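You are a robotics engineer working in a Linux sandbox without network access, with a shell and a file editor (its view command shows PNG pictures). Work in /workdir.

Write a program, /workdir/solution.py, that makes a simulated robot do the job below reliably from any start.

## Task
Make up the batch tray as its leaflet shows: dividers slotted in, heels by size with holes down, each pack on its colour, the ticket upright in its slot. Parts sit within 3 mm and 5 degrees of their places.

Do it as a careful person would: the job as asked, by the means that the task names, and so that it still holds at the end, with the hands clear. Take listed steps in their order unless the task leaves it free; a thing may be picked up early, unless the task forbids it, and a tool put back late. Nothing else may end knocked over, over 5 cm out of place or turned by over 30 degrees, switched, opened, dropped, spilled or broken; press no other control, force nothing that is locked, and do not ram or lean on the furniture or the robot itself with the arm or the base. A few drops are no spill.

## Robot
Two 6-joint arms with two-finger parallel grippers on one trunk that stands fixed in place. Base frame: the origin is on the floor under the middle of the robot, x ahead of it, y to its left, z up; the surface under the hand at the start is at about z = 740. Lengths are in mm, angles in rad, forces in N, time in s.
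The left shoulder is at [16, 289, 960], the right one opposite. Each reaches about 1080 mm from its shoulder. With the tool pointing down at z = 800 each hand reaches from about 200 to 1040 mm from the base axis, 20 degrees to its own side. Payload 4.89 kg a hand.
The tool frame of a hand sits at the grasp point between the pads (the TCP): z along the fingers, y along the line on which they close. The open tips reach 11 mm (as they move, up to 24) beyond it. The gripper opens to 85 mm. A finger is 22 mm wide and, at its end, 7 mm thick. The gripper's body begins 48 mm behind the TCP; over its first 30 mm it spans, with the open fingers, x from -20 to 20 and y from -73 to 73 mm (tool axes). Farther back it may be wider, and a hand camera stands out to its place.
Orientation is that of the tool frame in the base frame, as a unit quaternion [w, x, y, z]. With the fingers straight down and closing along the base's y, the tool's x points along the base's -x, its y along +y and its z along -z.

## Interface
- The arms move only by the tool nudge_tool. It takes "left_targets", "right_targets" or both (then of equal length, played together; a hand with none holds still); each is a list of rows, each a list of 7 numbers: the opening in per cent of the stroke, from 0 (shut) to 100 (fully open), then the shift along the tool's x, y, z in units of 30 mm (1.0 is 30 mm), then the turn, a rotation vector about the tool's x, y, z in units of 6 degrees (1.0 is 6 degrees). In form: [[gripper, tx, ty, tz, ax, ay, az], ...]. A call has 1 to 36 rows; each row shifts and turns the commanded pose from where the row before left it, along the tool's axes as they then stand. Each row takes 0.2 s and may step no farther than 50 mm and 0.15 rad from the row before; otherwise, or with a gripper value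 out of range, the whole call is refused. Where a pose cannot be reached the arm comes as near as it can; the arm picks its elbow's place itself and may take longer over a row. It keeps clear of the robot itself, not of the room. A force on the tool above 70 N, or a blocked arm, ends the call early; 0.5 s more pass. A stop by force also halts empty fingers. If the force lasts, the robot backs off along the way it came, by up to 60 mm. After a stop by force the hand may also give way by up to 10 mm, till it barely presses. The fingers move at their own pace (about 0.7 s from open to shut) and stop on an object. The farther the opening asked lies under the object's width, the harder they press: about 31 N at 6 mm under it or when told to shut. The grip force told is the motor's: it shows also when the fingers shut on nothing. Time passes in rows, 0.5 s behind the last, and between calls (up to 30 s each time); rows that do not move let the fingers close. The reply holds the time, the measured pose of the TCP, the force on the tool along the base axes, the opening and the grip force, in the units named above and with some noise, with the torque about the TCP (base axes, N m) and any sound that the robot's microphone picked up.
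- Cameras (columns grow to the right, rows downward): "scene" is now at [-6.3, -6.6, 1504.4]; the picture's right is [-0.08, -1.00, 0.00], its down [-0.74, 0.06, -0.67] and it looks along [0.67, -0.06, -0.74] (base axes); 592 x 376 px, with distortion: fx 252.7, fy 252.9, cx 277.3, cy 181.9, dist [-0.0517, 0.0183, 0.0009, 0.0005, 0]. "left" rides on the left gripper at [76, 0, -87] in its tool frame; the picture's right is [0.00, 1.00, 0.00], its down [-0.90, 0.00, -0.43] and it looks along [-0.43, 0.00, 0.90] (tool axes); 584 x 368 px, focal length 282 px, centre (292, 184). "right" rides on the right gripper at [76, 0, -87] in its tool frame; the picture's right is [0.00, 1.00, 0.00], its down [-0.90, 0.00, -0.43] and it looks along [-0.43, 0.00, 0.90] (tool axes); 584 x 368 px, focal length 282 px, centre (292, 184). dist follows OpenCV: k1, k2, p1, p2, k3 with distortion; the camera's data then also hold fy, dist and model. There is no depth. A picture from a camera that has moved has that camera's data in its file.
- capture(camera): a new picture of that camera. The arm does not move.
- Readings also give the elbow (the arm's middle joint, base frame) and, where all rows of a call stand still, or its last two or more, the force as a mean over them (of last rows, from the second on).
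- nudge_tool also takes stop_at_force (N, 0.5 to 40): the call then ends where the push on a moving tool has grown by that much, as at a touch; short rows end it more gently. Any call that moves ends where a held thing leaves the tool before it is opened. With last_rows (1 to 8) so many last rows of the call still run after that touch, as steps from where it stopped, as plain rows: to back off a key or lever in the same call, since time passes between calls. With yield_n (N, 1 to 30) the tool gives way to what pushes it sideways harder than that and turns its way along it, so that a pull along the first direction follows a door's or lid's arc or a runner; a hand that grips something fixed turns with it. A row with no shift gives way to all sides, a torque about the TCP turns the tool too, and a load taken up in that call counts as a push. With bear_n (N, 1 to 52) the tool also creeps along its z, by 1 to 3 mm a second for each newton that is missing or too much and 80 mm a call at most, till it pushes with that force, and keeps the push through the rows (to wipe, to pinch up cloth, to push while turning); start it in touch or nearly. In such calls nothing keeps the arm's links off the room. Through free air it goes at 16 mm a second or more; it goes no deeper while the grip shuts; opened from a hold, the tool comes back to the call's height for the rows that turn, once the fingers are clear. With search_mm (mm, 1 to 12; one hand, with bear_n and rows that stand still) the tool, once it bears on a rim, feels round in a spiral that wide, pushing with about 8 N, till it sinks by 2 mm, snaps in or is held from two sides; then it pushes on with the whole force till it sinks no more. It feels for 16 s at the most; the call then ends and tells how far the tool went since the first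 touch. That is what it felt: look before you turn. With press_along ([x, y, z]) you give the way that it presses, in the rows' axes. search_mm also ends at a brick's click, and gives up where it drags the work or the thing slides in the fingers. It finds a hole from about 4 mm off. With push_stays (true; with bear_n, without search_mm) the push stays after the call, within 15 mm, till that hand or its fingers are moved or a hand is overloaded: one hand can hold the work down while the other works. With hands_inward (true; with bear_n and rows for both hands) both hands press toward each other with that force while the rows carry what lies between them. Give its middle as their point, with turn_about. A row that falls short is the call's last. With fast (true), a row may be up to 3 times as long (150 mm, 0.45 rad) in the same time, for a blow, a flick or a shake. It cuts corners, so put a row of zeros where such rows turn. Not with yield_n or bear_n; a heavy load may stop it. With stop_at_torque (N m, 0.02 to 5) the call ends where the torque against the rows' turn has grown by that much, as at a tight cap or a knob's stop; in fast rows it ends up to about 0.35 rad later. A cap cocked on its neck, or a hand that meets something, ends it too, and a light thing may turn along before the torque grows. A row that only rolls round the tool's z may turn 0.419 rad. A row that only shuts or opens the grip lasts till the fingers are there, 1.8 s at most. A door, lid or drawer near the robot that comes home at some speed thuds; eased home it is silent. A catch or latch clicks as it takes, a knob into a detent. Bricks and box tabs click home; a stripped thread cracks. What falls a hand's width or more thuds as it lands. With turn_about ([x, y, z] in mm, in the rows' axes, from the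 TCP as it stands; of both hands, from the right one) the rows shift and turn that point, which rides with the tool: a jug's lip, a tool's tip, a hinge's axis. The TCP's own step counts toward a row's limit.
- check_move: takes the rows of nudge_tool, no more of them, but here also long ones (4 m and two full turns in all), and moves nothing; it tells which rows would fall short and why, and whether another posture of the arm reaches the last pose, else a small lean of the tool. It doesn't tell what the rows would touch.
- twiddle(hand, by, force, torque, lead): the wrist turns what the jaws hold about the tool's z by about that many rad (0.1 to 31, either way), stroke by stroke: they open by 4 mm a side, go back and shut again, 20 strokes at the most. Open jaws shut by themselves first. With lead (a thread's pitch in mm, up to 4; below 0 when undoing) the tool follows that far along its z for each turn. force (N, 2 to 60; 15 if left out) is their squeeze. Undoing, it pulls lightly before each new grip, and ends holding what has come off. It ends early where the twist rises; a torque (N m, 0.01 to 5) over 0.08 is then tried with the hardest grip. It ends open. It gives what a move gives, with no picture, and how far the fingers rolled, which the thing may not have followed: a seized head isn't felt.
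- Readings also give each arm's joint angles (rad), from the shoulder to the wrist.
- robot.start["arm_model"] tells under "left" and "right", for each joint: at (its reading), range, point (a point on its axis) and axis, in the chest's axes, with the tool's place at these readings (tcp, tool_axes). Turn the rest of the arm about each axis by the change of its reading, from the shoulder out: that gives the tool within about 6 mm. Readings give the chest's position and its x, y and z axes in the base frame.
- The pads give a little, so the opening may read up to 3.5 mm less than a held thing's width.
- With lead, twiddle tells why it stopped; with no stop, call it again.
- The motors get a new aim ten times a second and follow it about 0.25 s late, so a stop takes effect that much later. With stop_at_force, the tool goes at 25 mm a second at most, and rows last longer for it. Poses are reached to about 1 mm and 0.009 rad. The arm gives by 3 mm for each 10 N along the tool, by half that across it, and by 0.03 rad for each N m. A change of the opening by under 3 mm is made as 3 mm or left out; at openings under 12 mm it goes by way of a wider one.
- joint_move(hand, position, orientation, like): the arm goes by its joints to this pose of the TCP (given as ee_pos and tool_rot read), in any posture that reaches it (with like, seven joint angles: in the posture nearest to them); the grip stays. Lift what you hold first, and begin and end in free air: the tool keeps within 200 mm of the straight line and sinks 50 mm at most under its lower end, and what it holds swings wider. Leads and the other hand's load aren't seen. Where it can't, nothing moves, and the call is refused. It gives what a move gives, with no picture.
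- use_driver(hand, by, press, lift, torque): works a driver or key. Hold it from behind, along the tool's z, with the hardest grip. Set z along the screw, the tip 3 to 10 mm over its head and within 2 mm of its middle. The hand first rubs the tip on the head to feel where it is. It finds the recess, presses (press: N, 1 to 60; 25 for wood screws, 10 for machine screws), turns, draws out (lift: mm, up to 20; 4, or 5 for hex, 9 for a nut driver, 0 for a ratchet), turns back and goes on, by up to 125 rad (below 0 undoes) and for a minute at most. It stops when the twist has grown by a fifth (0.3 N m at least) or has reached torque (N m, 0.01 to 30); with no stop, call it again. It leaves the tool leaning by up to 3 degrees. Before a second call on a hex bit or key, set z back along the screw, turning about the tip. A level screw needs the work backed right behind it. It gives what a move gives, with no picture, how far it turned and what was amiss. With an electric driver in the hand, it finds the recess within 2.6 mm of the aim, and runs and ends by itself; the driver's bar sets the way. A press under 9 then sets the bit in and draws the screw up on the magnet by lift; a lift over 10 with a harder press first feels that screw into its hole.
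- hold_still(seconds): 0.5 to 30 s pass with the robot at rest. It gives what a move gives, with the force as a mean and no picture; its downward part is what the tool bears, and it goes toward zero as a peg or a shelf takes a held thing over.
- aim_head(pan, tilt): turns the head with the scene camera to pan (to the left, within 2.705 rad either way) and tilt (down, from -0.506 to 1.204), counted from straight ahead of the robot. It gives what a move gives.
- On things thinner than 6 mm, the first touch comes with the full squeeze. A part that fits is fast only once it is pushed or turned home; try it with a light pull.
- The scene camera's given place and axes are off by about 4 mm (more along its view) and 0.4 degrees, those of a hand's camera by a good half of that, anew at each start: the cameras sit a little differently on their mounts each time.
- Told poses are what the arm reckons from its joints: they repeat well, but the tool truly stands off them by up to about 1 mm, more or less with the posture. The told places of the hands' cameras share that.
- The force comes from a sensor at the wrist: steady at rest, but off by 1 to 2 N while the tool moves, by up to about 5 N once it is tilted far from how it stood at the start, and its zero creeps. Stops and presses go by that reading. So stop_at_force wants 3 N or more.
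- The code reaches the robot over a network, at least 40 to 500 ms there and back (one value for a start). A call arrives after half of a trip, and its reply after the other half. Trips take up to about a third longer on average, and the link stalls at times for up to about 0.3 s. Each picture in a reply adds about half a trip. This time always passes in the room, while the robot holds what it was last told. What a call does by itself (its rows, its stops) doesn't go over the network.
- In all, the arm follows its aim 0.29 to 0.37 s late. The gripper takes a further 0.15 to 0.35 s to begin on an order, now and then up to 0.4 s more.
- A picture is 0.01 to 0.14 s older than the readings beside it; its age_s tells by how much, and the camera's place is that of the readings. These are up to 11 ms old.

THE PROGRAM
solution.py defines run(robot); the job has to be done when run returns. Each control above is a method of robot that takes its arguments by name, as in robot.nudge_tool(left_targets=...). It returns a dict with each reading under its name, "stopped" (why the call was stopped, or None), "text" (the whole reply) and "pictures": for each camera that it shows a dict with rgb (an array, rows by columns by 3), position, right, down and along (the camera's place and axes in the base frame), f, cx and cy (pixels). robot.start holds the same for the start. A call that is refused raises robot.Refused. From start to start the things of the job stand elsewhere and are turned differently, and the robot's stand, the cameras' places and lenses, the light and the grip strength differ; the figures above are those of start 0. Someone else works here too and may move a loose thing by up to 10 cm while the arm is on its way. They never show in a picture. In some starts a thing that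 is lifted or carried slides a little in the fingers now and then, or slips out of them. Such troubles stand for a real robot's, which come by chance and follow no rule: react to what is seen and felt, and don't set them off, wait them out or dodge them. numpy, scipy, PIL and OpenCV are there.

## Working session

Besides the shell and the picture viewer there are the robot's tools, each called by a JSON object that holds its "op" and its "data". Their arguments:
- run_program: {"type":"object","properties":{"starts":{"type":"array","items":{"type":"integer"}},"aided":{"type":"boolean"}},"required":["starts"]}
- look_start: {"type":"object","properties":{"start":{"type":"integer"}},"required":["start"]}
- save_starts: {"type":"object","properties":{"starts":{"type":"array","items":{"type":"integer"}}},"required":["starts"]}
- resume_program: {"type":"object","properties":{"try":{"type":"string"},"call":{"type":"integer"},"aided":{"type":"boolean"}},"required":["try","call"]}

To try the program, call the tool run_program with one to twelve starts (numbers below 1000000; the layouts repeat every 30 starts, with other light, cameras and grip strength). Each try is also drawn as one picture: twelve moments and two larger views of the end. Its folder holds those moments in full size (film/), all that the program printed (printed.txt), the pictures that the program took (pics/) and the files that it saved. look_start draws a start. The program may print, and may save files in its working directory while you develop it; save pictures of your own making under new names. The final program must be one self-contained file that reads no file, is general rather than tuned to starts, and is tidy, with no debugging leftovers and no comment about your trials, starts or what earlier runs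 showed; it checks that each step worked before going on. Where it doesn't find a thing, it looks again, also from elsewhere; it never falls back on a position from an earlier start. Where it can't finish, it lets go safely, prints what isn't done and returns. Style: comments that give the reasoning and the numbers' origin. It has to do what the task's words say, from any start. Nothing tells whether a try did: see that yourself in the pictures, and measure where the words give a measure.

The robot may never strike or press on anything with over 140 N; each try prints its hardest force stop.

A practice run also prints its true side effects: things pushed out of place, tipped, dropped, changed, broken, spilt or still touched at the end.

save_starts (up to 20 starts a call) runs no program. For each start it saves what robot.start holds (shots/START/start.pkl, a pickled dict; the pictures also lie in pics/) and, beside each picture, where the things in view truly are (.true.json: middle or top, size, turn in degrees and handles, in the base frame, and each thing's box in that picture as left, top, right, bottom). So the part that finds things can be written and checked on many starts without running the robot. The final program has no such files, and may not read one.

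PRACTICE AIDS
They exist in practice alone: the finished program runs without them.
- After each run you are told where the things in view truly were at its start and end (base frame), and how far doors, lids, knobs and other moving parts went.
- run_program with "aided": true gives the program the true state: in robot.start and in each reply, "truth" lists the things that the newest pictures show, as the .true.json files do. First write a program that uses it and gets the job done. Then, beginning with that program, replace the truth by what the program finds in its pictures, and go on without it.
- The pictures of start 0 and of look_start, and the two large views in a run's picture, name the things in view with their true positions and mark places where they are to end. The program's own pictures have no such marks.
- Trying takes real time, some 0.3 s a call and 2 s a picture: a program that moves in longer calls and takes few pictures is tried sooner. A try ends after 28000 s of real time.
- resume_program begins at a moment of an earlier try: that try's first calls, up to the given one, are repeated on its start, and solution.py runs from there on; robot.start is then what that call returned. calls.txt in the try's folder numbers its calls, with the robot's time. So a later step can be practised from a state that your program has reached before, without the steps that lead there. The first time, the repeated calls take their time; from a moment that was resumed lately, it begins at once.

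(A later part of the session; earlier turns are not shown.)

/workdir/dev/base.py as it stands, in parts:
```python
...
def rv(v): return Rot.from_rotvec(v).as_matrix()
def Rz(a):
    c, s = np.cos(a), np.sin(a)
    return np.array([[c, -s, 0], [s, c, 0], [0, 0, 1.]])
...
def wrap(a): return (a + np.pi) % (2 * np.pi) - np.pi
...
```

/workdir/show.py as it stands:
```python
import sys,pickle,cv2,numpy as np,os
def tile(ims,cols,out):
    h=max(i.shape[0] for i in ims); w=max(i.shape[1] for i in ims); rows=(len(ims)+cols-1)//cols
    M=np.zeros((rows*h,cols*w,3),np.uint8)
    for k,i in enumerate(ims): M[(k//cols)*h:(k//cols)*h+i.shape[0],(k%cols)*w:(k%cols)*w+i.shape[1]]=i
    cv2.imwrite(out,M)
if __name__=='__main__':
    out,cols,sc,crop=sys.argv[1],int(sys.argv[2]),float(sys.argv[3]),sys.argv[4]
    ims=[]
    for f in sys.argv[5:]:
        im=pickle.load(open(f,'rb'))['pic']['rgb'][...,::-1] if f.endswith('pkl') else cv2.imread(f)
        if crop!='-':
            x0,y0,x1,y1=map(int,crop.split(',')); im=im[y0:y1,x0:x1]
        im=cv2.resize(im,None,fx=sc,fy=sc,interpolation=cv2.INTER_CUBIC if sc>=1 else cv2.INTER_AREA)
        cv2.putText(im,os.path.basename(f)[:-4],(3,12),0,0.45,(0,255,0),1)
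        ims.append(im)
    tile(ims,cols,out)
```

View /workdir/v/a.png

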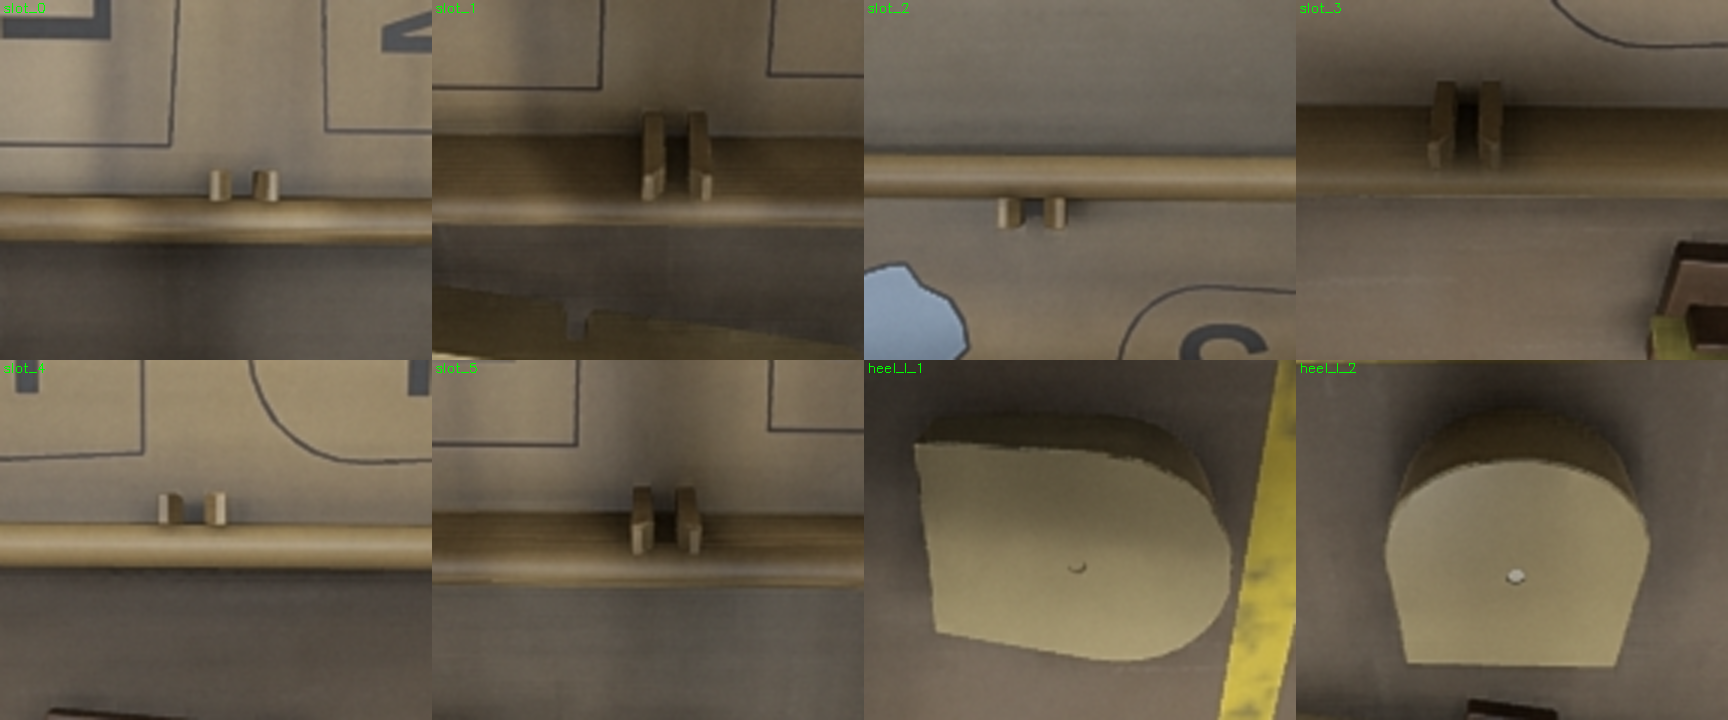

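View /workdir/v/b.png

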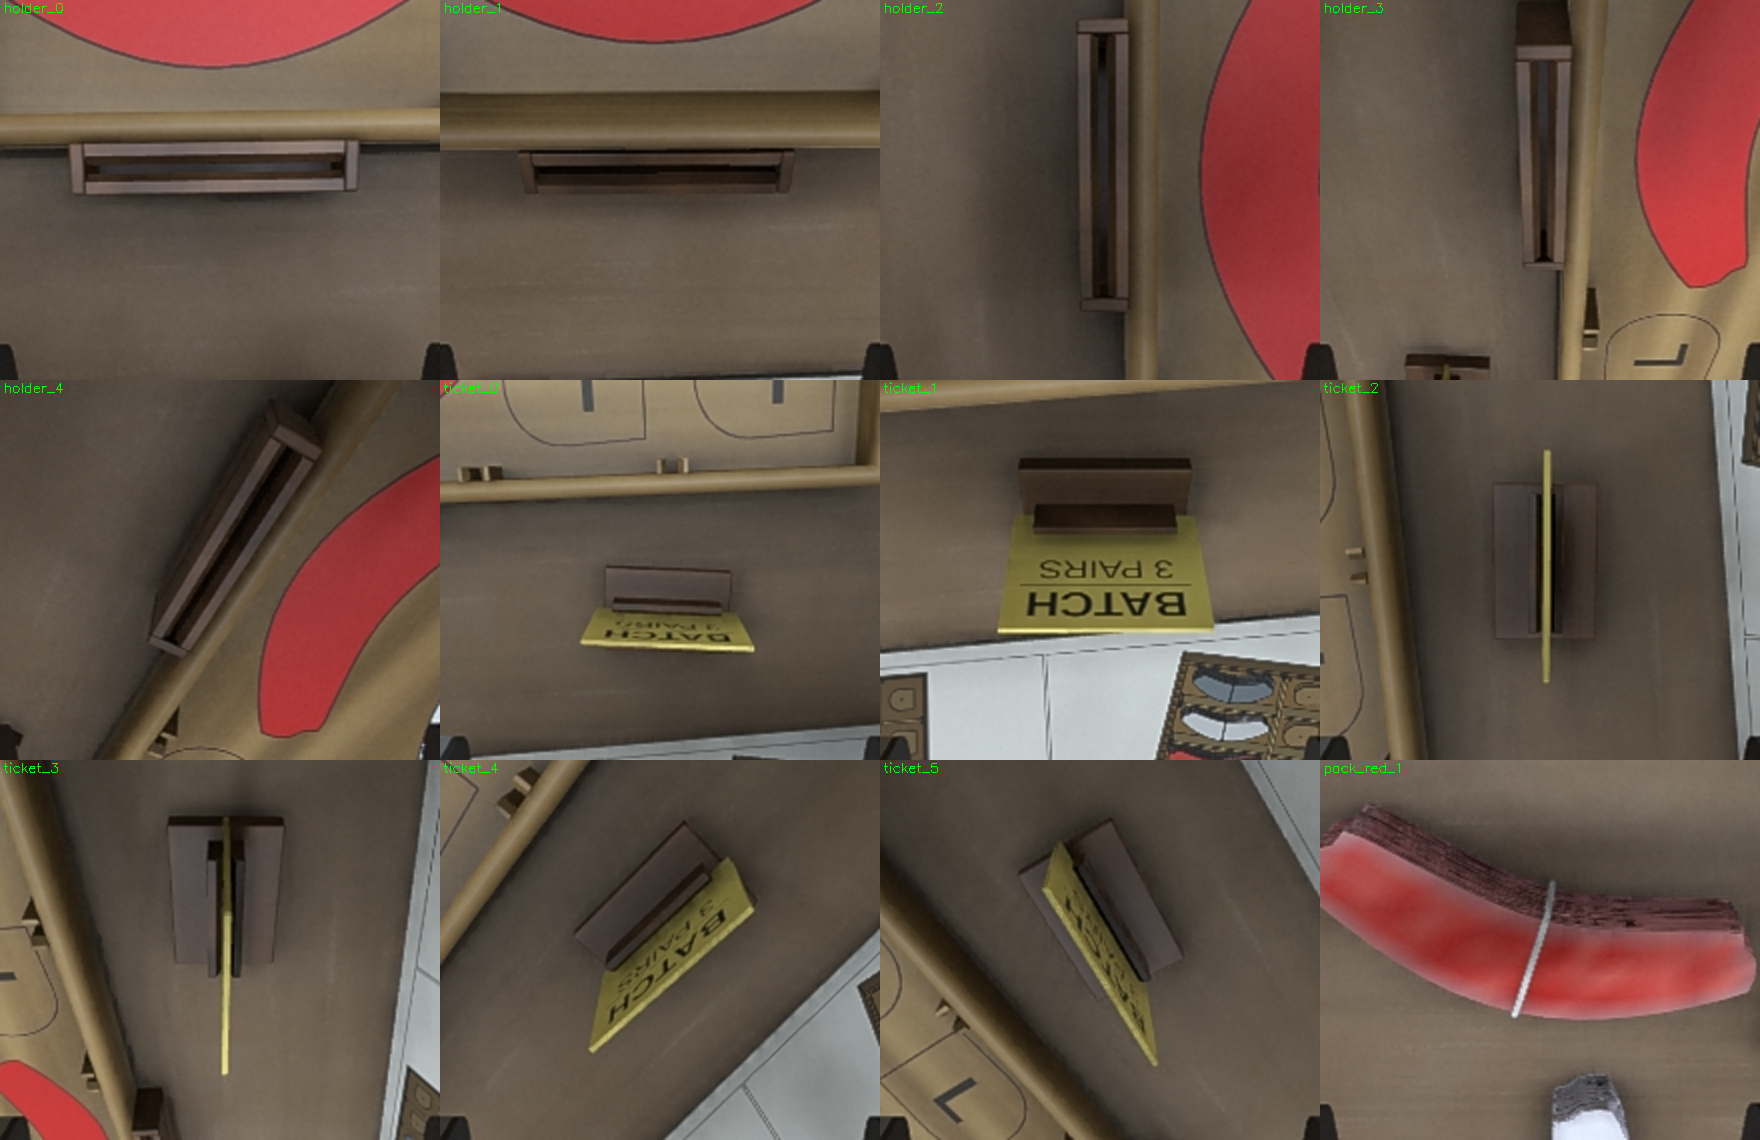

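```bash
cd /workdir; cat > ba.py <<'EOF'
import sys,glob; sys.path.insert(0,'dev')
from base import *
from scipy.optimize import least_squares
from scipy.sparse import lil_matrix
run=sys.argv[1]
V=[pickle.load(open(f,'rb')) for f in sorted(glob.glob(run+'/tray_*.pkl'))]
tr=[t for t in V[0]['read']['truth'] if 'tray' in t['name']][0]
TR=Rz(np.radians(tr['yaw'])); TP=np.array(tr['centre'][:2]+[0.])+TR@[0,-4,0]
def told(v):
    p=v['pic']; M=np.stack([p['right'],p['down'],p['along']],1); U,_,Vt=np.linalg.svd(M); return np.array(p['position']),U@Vt
def cam(v,d,e=np.zeros(6)):
    c,R=told(v); return c+R@d[:3]+e[:3], rv(e[3:])@R@rv(d[3:])
def proj(c,R,X):
    q=(X-c)@R; return q[...,:2]/q[...,2:]*282.5+[291.5,183.5]
S=3.; gx,gy=np.meshgrid(np.arange(-175,175,1/S),np.arange(-140,150,1/S))
mask=np.ones((368,584),np.uint8); mask[226:,:205]=0; mask[226:,385:]=0; mask[335:]=0
def rect(v,c,R,z):
    X=np.stack([gx,gy,np.full_like(gx,z)],-1)@TR.T+TP
    uv=proj(c,R,X).astype(np.float32)
    m=cv2.remap(mask,uv[...,0],uv[...,1],cv2.INTER_NEAREST)
    # hidden by walls?
    cl=TR.T@(c-TP); t=24/(cl[2]-z); hx=gx+(cl[0]-gx)*t; hy=gy+(cl[1]-gy)*t
    m=m*((abs(hx)<153)&(abs(hy)<112))
    return cv2.remap(v['pic']['rgb'].astype(np.float32),uv[...,0],uv[...,1],cv2.INTER_CUBIC),m
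D={'left':np.zeros(6),'right':np.zeros(6)}; E=np.zeros((len(V),6)); z=744.
ref,m=rect(V[1],*cam(V[1],D['left']),z)
for it in range(4):
    g=cv2.GaussianBlur(ref.mean(2),(0,0),1.5)
    P=cv2.goodFeaturesToTrack(g,120,0.01,22,mask=cv2.erode(m.astype(np.uint8),np.ones((41,41))),blockSize=25)[:,0].astype(int)
    obs=[]; W=22; SR=24 if it==0 else 5
    for i,v in enumerate(V):
        c,R=cam(v,D[v['hand']],E[i]); im,mm=rect(v,c,R,z); gg=cv2.GaussianBlur(im.mean(2),(0,0),1.5)
        for j,(x,y) in enumerate(P):
            if min(x,y)<W+SR+1 or not mm[y-W-5:y+W+6,x-W-5:x+W+6].all(): continue
            r=cv2.matchTemplate(gg[y-W-SR:y+W+SR+1,x-W-SR:x+W+SR+1],g[y-W:y+W+1,x-W:x+W+1],cv2.TM_CCOEFF_NORMED)
            b,a=np.unravel_index(r.argmax(),r.shape)
            if r.max()<0.8 or min(a,b)==0 or max(a,b)==2*SR: continue
            n=r[b-1:b+2,a-1:a+2]; H=np.array([[n[1,0]-2*n[1,1]+n[1,2],(n[0,0]+n[2,2]-n[0,2]-n[2,0])/4],[0,n[0,1]-2*n[1,1]+n[2,1]]]); H[1,0]=H[0,1]
            d=-np.linalg.solve(H,[(n[1,2]-n[1,0])/2,(n[2,1]-n[0,1])/2])
            if abs(d).max()>1.2: continue
            q=np.array([-175+(x+a-SR+d[0])/S,-140+(y+b-SR+d[1])/S,z])
            obs.append((i,j,*proj(c,R,TR@q+TP)))
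    obs=np.array(obs); vi=obs[:,0].astype(int); pj=obs[:,1].astype(int)
    X0=np.stack([-175+P[:,0]/S,-140+P[:,1]/S],1)
    sc=np.array([1,1,1,.003,.003,.003])
    def res(x):
        d={'left':x[:6]*sc,'right':x[6:12]*sc}; zz=x[12]; e=x[13:13+6*len(V)].reshape(-1,6)*sc; X=x[13+6*len(V):].reshape(-1,2)
        Xw=np.c_[X,np.full(len(X),zz)]@TR.T+TP; r=np.zeros((len(obs),2))
        for i,v in enumerate(V):
            k=vi==i; r[k]=proj(*cam(v,d[v['hand']],e[i]),Xw[pj[k]])-obs[k,2:]
        return np.r_[r.ravel()/0.15,(e/[.5,.5,.5,.001,.001,.001]).ravel(),x[:12]/5,(X-X0).ravel()/50]
    x=np.r_[D['left']/sc,D['right']/sc,z,(E/sc).ravel(),X0.ravel()]
    for k in range(5):
        r=res(x); J=np.stack([(res(x+1e-4*np.eye(len(x))[n])-r)/1e-4 for n in range(len(x))],1) if k in(0,2) else J
        w=np.ones(len(r)); w[:2*len(obs)]=1/(1+(r[:2*len(obs)]/3)**2) if k>0 else 1
        x=x-np.linalg.solve(J.T@(J*w[:,None]),J.T@(w*r))
    r=res(x)[:2*len(obs)]*.15
    D={'left':x[:6]*sc,'right':x[6:12]*sc}; z=x[12]; E=x[13:13+6*len(V)].reshape(-1,6)*sc
    print(len(obs),'med',np.median(abs(r)),'z',z,{k:(d[:3],np.degrees(d[3:])) for k,d in D.items()})
    acc=0; ws=1e-6
    for i,v in enumerate(V):
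        c,R=cam(v,D[v['hand']],E[i]); im,mm=rect(v,c,R,z); w=cv2.GaussianBlur(cv2.erode(mm.astype(np.float32),np.ones((9,9))),(0,0),2)*mm/(c[2]-z)**4*1e9
        acc=acc+im*w[...,None]; ws=ws+w
    ref=(acc/ws[...,None]).astype(np.float32); m=ws>.05
for i,v in enumerate(V): print(v['hand'],E[i,:3],np.degrees(E[i,3:]))
pickle.dump(dict(D=D,E=E,z=z,ref=ref,TR=TR,TP=TP),open(run+'/ba.pickle','wb'))
cv2.imwrite('v/a.png',ref[...,::-1].clip(0,255).astype(np.uint8))
EOF
time python3 ba.py runs/006_start0
```

```text
2347 med 0.05550502916885591 z 746.4489799745886 {'left': (array([-1.37, -1.36, -1.69]), array([ 0.06, -0.06,  0.12])), 'right': (array([ 0.09, -1.11,  2.39]), array([-0.26, -0.22,  0.25]))}Traceback (most recent call last):
  File "/workdir/ba.py", line 38, in <module>
    n=r[b-1:b+2,a-1:a+2]; H=np.array([[n[1,0]-2*n[1,1]+n[1,2],(n[0,0]+n[2,2]-n[0,2]-n[2,0])/4],[0,n[0,1]-2*n[1,1]+n[2,1]]]); H[1,0]=H[0,1]
                                                       ~^^^^^
IndexError: index 2 is out of bounds for axis 1 with size 2

real	0m10.391s
user	0m8.400s
sys	0m0.748s
```

View /workdir/v/a.png

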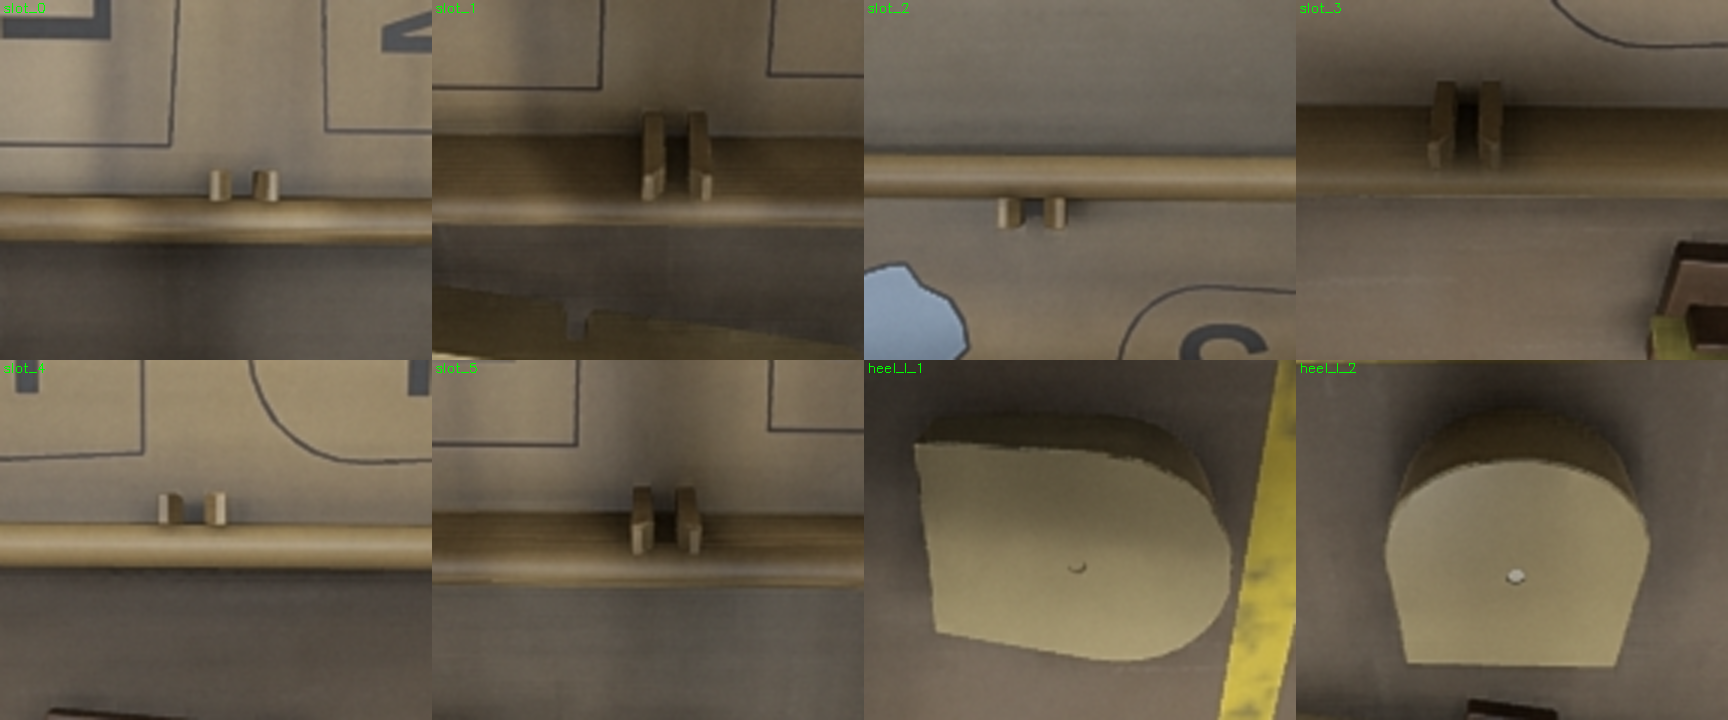

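```bash
cd /workdir; sed -i 's/if min(x,y)<W+SR+1 or/if min(x,y,gg.shape[1]-x,gg.shape[0]-y)<W+SR+2 or/' ba.py; time python3 ba.py runs/006_start0
```

```text
2347 med 0.05550502916885591 z 746.4489799745886 {'left': (array([-1.37, -1.36, -1.69]), array([ 0.06, -0.06,  0.12])), 'right': (array([ 0.09, -1.11,  2.39]), array([-0.26, -0.22,  0.25]))}
1994 med 0.0368317009757817 z 746.306146666624 {'left': (array([-1.34, -1.35, -1.67]), array([ 0.06, -0.08,  0.15])), 'right': (array([ 0.09, -1.12,  2.42]), array([-0.26, -0.22,  0.28]))}
1952 med 0.036468559201743744 z 746.3203119468325 {'left': (array([-1.36, -1.36, -1.7 ]), array([ 0.06, -0.07,  0.14])), 'right': (array([ 0.07, -1.12,  2.39]), array([-0.26, -0.22,  0.27]))}
1952 med 0.03635104324323635 z 746.3229004454025 {'left': (array([-1.37, -1.36, -1.71]), array([ 0.06, -0.07,  0.14])), 'right': (array([ 0.07, -1.12,  2.38]), array([-0.26, -0.22,  0.27]))}
left [-0.24  0.11  0.31] [ 0.02 -0.1   0.  ]
left [ 0.3  -0.15  0.21] [ 0.02 -0.    0.01]
left [ 0.14  0.03 -0.02] [-0.   -0.02 -0.01]
left [ 0.41 -0.11  0.01] [ 0.01 -0.02 -0.01]
left [ 0.2   0.05 -0.1 ] [-0.01 -0.08  0.  ]
left [ 0.29 -0.03 -0.09] [ 0.03 -0.05  0.01]
left [ 0.33  0.09 -0.07] [ 0.02 -0.02  0.  ]
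left [ 0.18  0.37 -0.21] [ 0.01 -0.07  0.  ]
left [0.09 0.11 0.14] [ 0.05 -0.06 -0.01]
left [ 0.34 -0.18  0.07] [ 0.01 -0.01  0.01]
left [ 0.09  0.2  -0.21] [ 0.04 -0.01  0.01]
left [0.13 0.19 0.13] [ 0.   -0.03 -0.  ]
left [ 0.25 -0.09 -0.01] [ 0.   -0.04  0.01]
left [0.57 0.13 0.07] [ 0.02  0.02 -0.02]
right [-0.02 -0.11 -0.05] [-0.04 -0.    0.03]
right [-0.23 -0.17 -0.05] [-0.01  0.04 -0.  ]
right [-0.41 -0.03  0.27] [-0.02  0.03  0.02]
right [-0.18 -0.1  -0.05] [0.04 0.05 0.01]
right [-0.44  0.09  0.21] [-0.    0.02  0.01]
right [-0.44 -0.05 -0.04] [ 0.02  0.01 -0.  ]
right [-0.16 -0.12 -0.05] [-0.02  0.04  0.01]
right [-0.33 -0.09 -0.27] [-0.02  0.01 -0.02]
right [-0.25 -0.07 -0.25] [-0.03  0.03 -0.02]
right [-0.03 -0.1   0.02] [-0.02  0.04 -0.01]
right [-0.11  0.02  0.04] [ 0.01  0.02 -0.01]
right [-0.14  0.02 -0.14] [ 0.    0.   -0.01]
right [-0.25  0.05  0.13] [ 0.01  0.08 -0.01]
right [-0.1  -0.04 -0.03] [-0.03  0.05 -0.  ]
real	0m29.526s
user	0m28.830s
sys	0m1.758s
```

View /workdir/v/a.png

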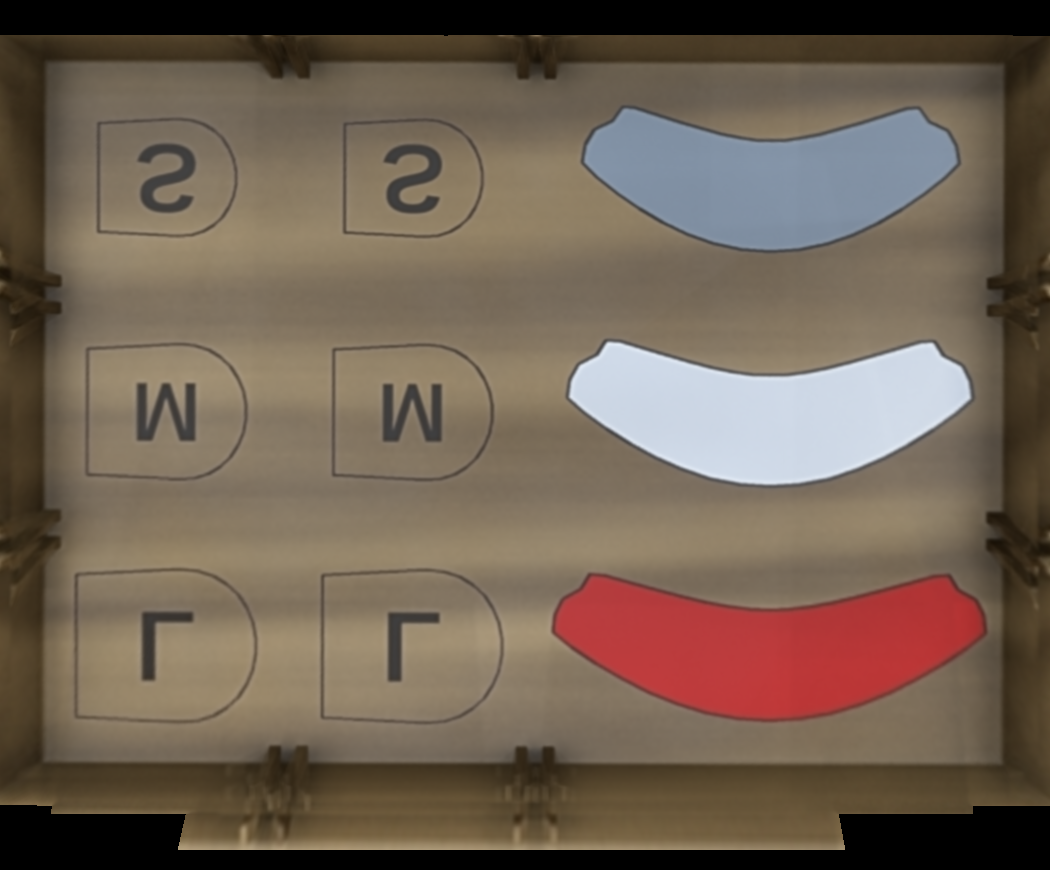

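```bash
cd /workdir; cat > meas.py <<'EOF'
import sys,glob; sys.path.insert(0,'dev')
from base import *
from show import tile
RUN='runs/006_start0'
B=pickle.load(open(RUN+'/ba.pickle','rb'))
def load(n): return pickle.load(open(f'{RUN}/{n}.pkl','rb'))
def told(v):
    p=v['pic']; M=np.stack([p['right'],p['down'],p['along']],1); U,_,Vt=np.linalg.svd(M); return np.array(p['position']),U@Vt
def cam(v):
    c,R=told(v); d=B['D'][v['hand']]; e=B['E'][:14].mean(0) if v['hand']=='left' else B['E'][14:].mean(0)
    return c+R@d[:3]+e[:3], rv(e[3:])@R@rv(d[3:])
def proj(c,R,X):
    q=(X-c)@R; return q[...,:2]/q[...,2:]*282.5+[291.5,183.5]
def plane(v,o,ex,ey,xr,yr,S,grid=5,gain=1.):
    gx,gy=np.meshgrid(np.arange(xr[0],xr[1],1/S),np.arange(yr[1],yr[0],-1/S))
    uv=proj(*cam(v),np.array(o)+gx[...,None]*ex+gy[...,None]*ey).astype(np.float32)
    im=cv2.remap(v['pic']['rgb'][...,::-1].astype(np.float32)*gain,uv[...,0],uv[...,1],cv2.INTER_CUBIC).clip(0,255).astype(np.uint8)
    if grid:
        for x in np.arange(np.ceil(xr[0]/grid)*grid,xr[1],grid):
            for y in np.arange(np.ceil(yr[0]/grid)*grid,yr[1],grid):
                px,py=int(round((x-xr[0])*S)),int(round((yr[1]-y)*S)); cv2.circle(im,(px,py),1,(0,255,0) if x and y else (0,0,255),-1)
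    return im
def dark_line(img,P,N,S,rng=2.):
    "subpixel centre of dark line along normals (px units)"
    t=np.arange(-rng*S,rng*S+.01,.25); Q=(P[:,None]+t[None,:,None]*N[:,None]).astype(np.float32)
    v=cv2.remap(img,Q[...,0],Q[...,1],cv2.INTER_CUBIC); return t[v.argmin(1)]
EOF
python3 - <<'EOF'
from meas import *
Z=np.array([0,0,1.])
a=np.radians(-12); ex=Rz(a)[:,0]; ey=Rz(a)[:,1]
rk=np.array([681,216,746.])
ims=[plane(load('rack_1'),rk-47*ey,ex,Z,(-170,170),(-8,30),5,gain=2),plane(load('rack_2'),rk+47*ey,ex,Z,(-170,170),(-8,30),5,gain=2),
     plane(load('rack_0'),rk+22*Z,ex,ey,(-170,170),(-55,55),5),plane(load('rack_6'),rk+22*Z,ex,ey,(-170,170),(-55,55),5)]
cv2.imwrite('v/a.png',np.vstack(ims))
EOF
```

```text
(no output)
```

View /workdir/v/a.png

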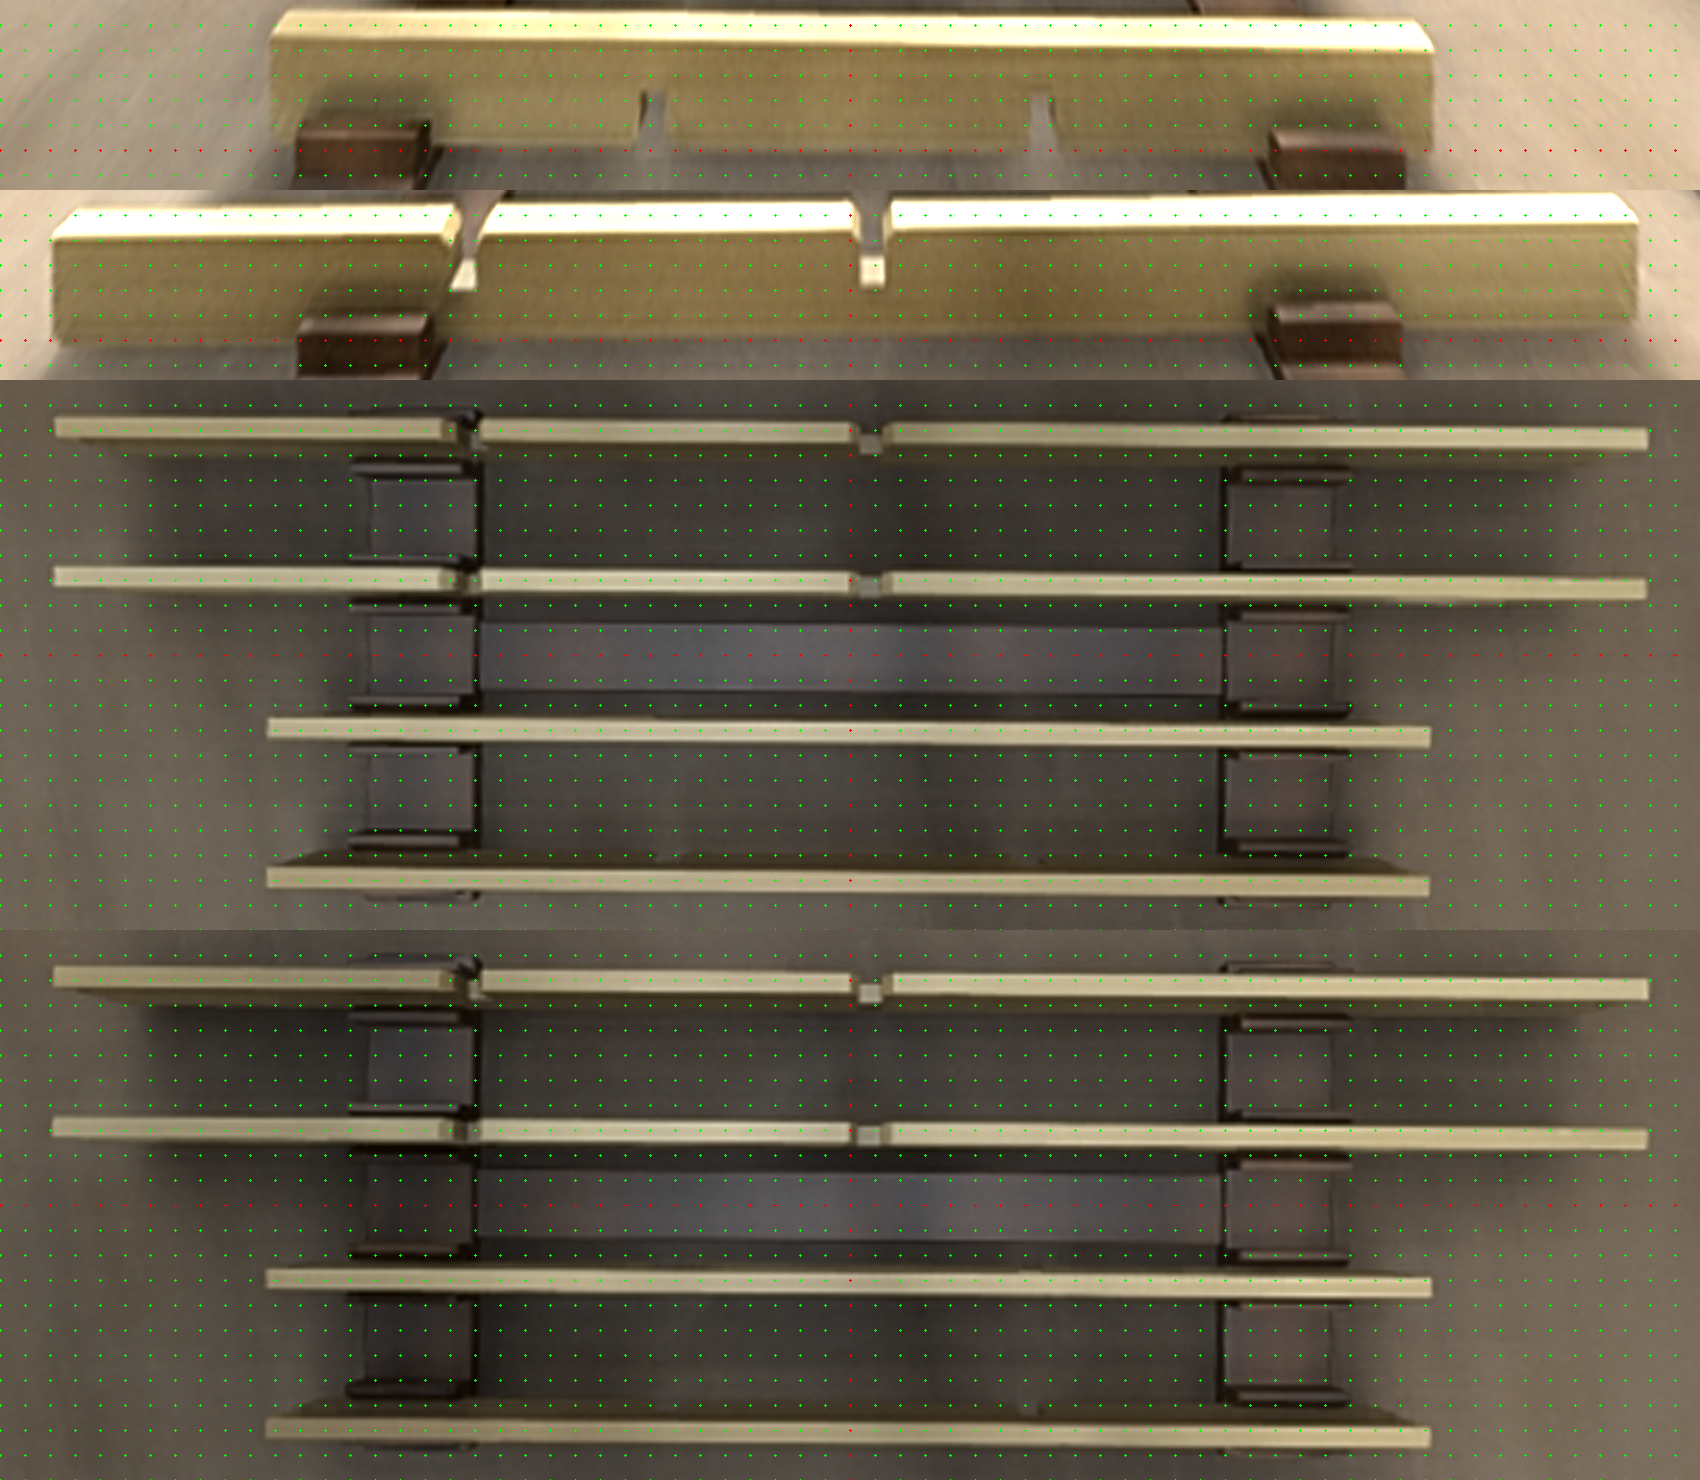

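```bash
cd /workdir; cat > m2.py <<'EOF'
from meas import *
from scipy.optimize import least_squares
ref=B['ref']; S=3.
g=ref.mean(2).astype(np.float32)
px=lambda X:(np.asarray(X,float)+[175,140])*S
mm=lambda P:P/S-[175,140]
def outline(c,n=120):
    # polar search of the dark line about c
    a=np.arange(n)*2*np.pi/n; N=np.stack([np.cos(a),np.sin(a)],1); return a,N
cent={}
for name,y,L,W in (('L',78,60,51),('M',0,53,45),('S',-78,46,39)):
  for x in(-119,-37):
    c=np.array([x-.4,y-2.7]); a,N=outline(c,180)
    # start shape
    r0=np.array([min([ (L/2)/max(-n[0],1e-6), (W/2-.8)/max(abs(n[1]),1e-6)]) if n[0]<(L-W)/W else (lambda b,cc:b+np.sqrt(b*b-cc))(n[0]*(L-W)/2,((L-W)/2)**2-W*W/4) for n in N])
    P=px(c+N*r0[:,None]); t=dark_line(g,P,N,S,2.5); Q=mm(P+N*t[:,None])
    lo,hi=Q.min(0),Q.max(0); cent[name,x]=Q
    fl=np.median(Q[abs(wrap(a-np.pi))<.5,0]); top=np.sort(Q[:,1])[-4:].mean(); bot=np.sort(Q[:,1])[:4].mean(); bk=np.sort(Q[:,0])[-3:].mean()
    print(name,x,'flat',round(fl,2),'back',round(bk,2),'len',round(bk-fl,2),'wid',round(top-bot,2),'c',round((fl+bk)/2,2),round((top+bot)/2,2))
pickle.dump(cent,open('heel_print.pickle','wb'))
Q=cent['L',-37]; Q=Q-[(Q[:,0].max()+np.median(np.sort(Q[:,0])[:25]))/2,(Q[:,1].max()+Q[:,1].min())/2]
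print(((Q[:91]+Q[np.r_[0,179:89:-1]]*[1,-1])/2)[::3].T)
for name,y in (('red',78),('white',0),('grey',-78)):
    c=np.array([81.6,y-2.7+5]); col=ref[int(px(c)[1]),int(px(c)[0])]
    ch=lambda v:v/np.linalg.norm(v,axis=-1,keepdims=True)
    m=(np.linalg.norm(ch(ref+1e-3)-ch(col),axis=2)<.06).astype(np.uint8)
    n,lab=cv2.connectedComponents(cv2.morphologyEx(m,cv2.MORPH_OPEN,np.ones((5,5)))); m=(lab==lab[int(px(c)[1]),int(px(c)[0])]).astype(np.uint8)
    C=cv2.findContours(m,cv2.RETR_EXTERNAL,cv2.CHAIN_APPROX_NONE)[0][0][:,0].astype(float)
    from scipy.ndimage import gaussian_filter1d as gf
    C=gf(C,2,axis=0,mode='wrap'); T=np.roll(C,-2,0)-np.roll(C,2,0); N=np.stack([-T[:,1],T[:,0]],1); N/=np.linalg.norm(N,axis=1)[:,None]
    gg=ref[...,0] if name=='red' else g
    t=dark_line(np.ascontiguousarray(gg),C,N,S,1.2); Q=gf(mm(C+N*t[:,None]),1.5,axis=0,mode='wrap')
    print(name,Q.min(0),Q.max(0),Q.max(0)-Q.min(0),(Q.max(0)+Q.min(0))/2); cent[name]=Q
pickle.dump(cent,open('heel_print.pickle','wb'))
EOF
python3 m2.py
python3 - <<'EOF'
from meas import *
Z=np.array([0,0,1.]); TR=B['TR']; O=B['TP']+TR@[-.4,-2.7,740]; ex,ey=TR[:,0],TR[:,1]
ims=[plane(load('holder_0'),O+z*Z+82*ex+132*ey,ex,ey,(-50,50),(-18,12),8,gain=1.6) for z in (28,)]+[plane(load('holder_2'),O+z*Z+82*ex+132*ey,ex,ey,(-50,50),(-18,12),8,gain=1.6) for z in (28,)]
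ims+=[plane(load('holder_1'),O+z*Z+82*ex+132*ey,ex,ey,(-50,50),(-18,12),8,gain=1.6) for z in (28,)]+[plane(load('holder_3'),O+z*Z+82*ex+132*ey,ex,ey,(-50,50),(-18,12),8,gain=1.6) for z in (28,)]
ims+=[np.hstack([plane(load('slot_0'),O+28*Z-160*ex+39*ey,ey,-ex,(-12.5,12.5),(-15,15),16,gain=1.4)[::2].repeat(1,0),plane(load('slot_1'),O+14*Z-155*ex+39*ey,ey,Z,(-12.5,12.5),(-15,15),16,gain=2)[::2]]),
 np.hstack([plane(load('slot_2'),O+28*Z+4*ex-117*ey,ex,-ey,(-12.5,12.5),(-15,15),16,gain=1.4)[::2],plane(load('slot_4'),O+28*Z-78*ex+117*ey,ex,ey,(-12.5,12.5),(-15,15),16,gain=1.4)[::2]])]
a=np.radians(-95); tx,ty=Rz(a)[:,0],Rz(a)[:,1]; T=np.array([825,22,740.])
ims+=[plane(load('ticket_2'),T+63*Z,tx,ty,(-50,50),(-15,15),8,gain=1.6),plane(load('ticket_2'),T+22*Z,tx,ty,(-50,50),(-15,15),8,gain=2.6)]
ims+=[plane(load('ticket_1'),T,tx,Z,(-50,50),(5,35),8,gain=1.6),plane(load('ticket_1'),T,tx,Z,(-50,50),(40,70),8,gain=1.6)]
tile(ims,2,'v/a.png')
EOF
```

```text
L -119 flat -149.79 back -89.83 len 59.96 wid 50.73 c -119.81 75.06
L -37 flat -67.72 back -7.82 len 59.91 wid 50.89 c -37.77 75.31
M -119 flat -146.07 back -93.15 len 52.91 wid 45.06 c -119.61 -2.95
M -37 flat -63.98 back -11.12 len 52.86 wid 44.9 c -37.55 -2.71
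S -119 flat -142.32 back -96.47 len 45.86 wid 38.89 c -119.39 -81.0
S -37 flat -60.24 back -14.4 len 45.84 wid 38.93 c -37.32 -80.73
[[ 29.96  29.85  29.28  28.42  27.25  25.71  24.01  21.77  19.42  16.86  14.14  11.37   8.55   5.78   3.05   0.37  -2.27  -4.94  -7.72 -10.66 -13.8  -17.35 -21.36 -26.22 -29.96 -29.91 -29.93 -29.94
  -29.91 -29.96 -29.88]
 [  0.     3.1    6.14   9.11  11.97  14.63  17.17  19.26  21.15  22.69  23.84  24.7   25.15  25.44  25.45  25.33  25.11  24.99  24.9   24.78  24.56  24.4   24.14  23.95  22.04  17.49  13.49   9.85
    6.44   3.19   0.  ]]
red [10.21 52.21] [153.13  99.8 ] [142.91  47.59] [81.67 76.01]
white [ 13.88 -26.83] [149.28  22.14] [135.4   48.97] [81.58 -2.35]
grey [  19.01 -104.62] [144.54 -56.28] [125.53  48.33] [ 81.77 -80.45]
```

View /workdir/v/a.png

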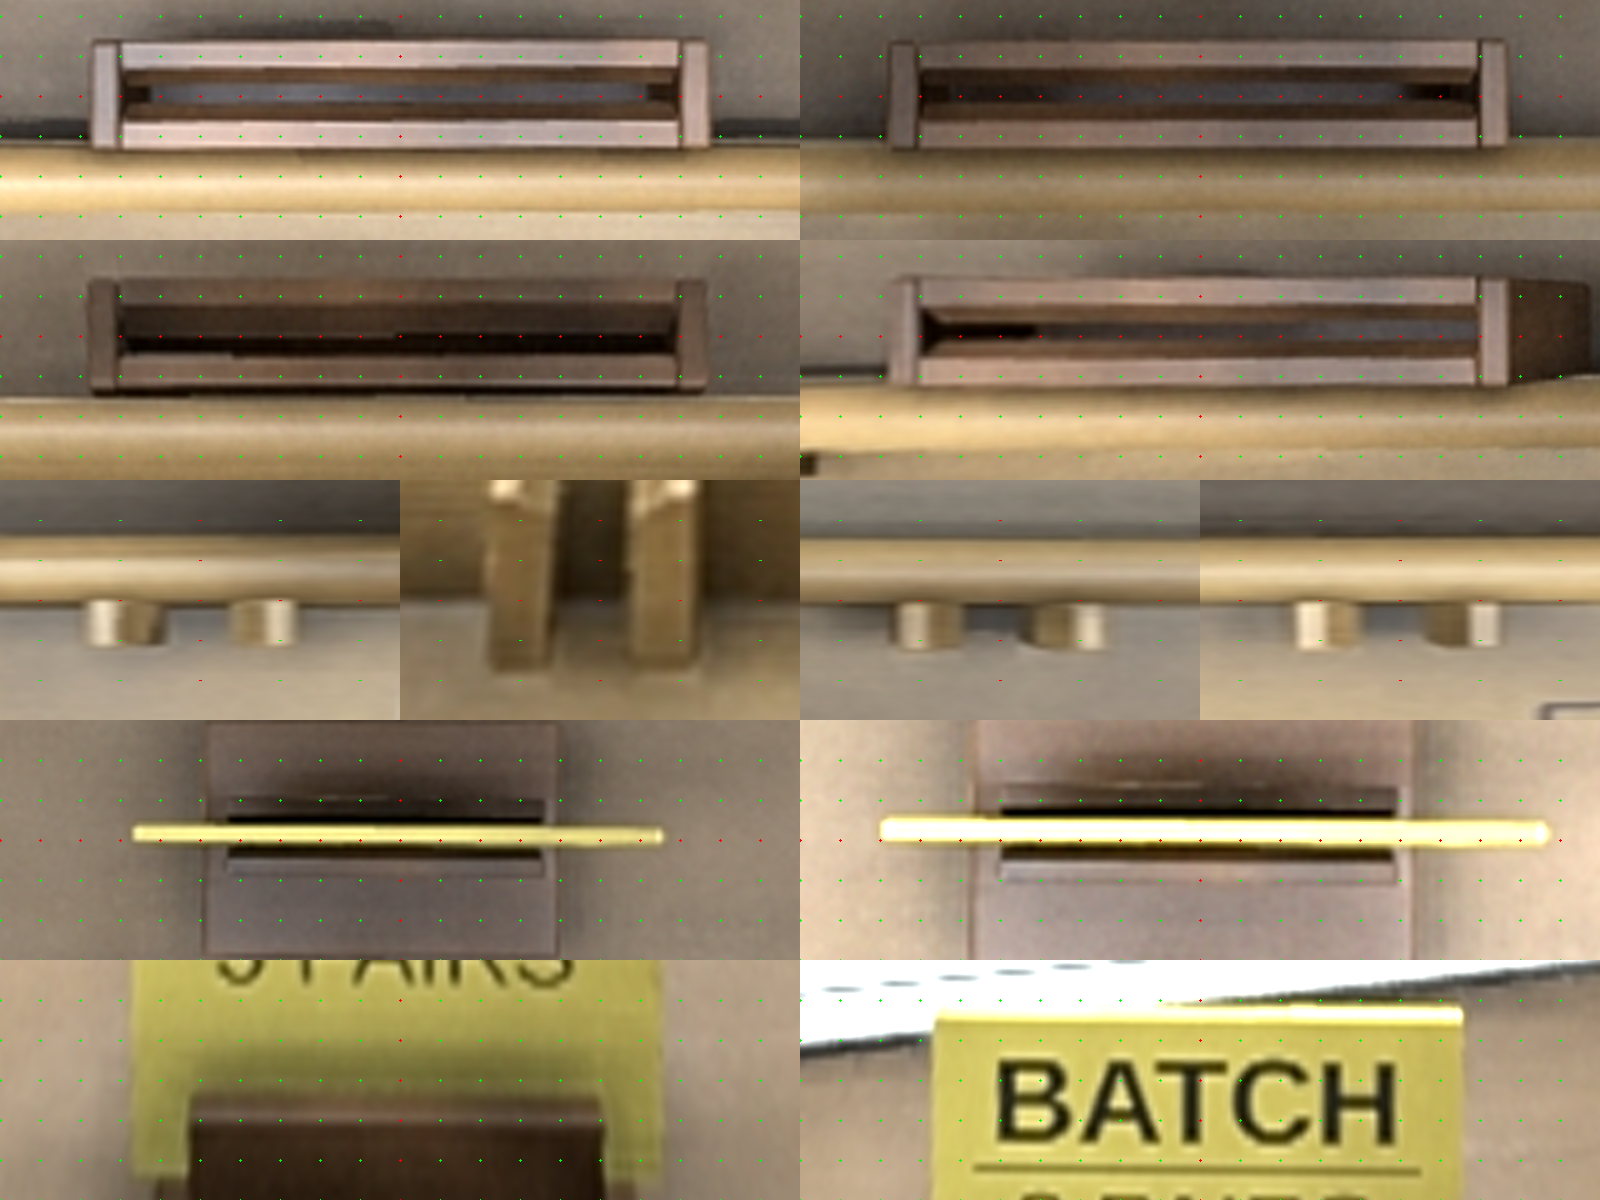

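```bash
cd /workdir; cat > m3.py <<'EOF'
from meas import *
C=pickle.load(open('heel_print.pickle','rb'))
Rr=Rz(-0.0028)[:2,:2]
out={}
for k,y in (('red',78),('white',0),('grey',-78)): out[k]=(C[k]-[-.58,-2.62])@Rr.T-[82,y]
for k,y in (('L',78),('M',0),('S',-78)): out[k]=(C[k,-37]-[-.58,-2.62])@Rr.T-[-37,y]
pickle.dump(out,open('shapes.pickle','wb'))
T=load('rack_0')['read']['truth']; Z=np.array([0,0,1.]); ims=[]
for k in('red','white','grey'):
    t=[t for t in T if k in t['name']][0]; R=Rz(np.radians(t['yaw']))
    for n in (0,2,1):
        im=plane(load(f'pack_{k}_{n}'),np.array(t['centre'][:2]+[761.]),R[:,0],R[:,1],(-80,80),(-35,35),3.6,grid=0,gain=1.1)
        for p in out[k][::8]: cv2.circle(im,(int(round((p[0]+80)*3.6)),int(round((35-p[1])*3.6))),0,(0,255,0),-1)
        ims.append(im)
for k,nm in(('L','large'),('M','medium'),('S','small')):
    t=[t for t in T if nm in t['name'] and t['centre'][1]>0][0]; R=Rz(np.radians(t['yaw'])); row=[]
    for n in (0,1,2,3):
        im=plane(load(f'heel_{nm[0]}_{n}'),np.array(t['centre'][:2]+[t['foot_top_z'][1]-.5]),R[:,0],R[:,1],(-40,40),(-35,35),3.6,grid=0,gain=1.3)
        for p in out[k][::4]: cv2.circle(im,(int(round((p[0]+40)*3.6)),int(round((35-p[1])*3.6))),0,(0,255,0),-1)
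        row.append(im)
    ims+=[np.hstack(row[:2]),np.hstack(row[2:])]
tile(ims,3,'v/a.png')
EOF
python3 m3.py
```

```text
(no output)
```

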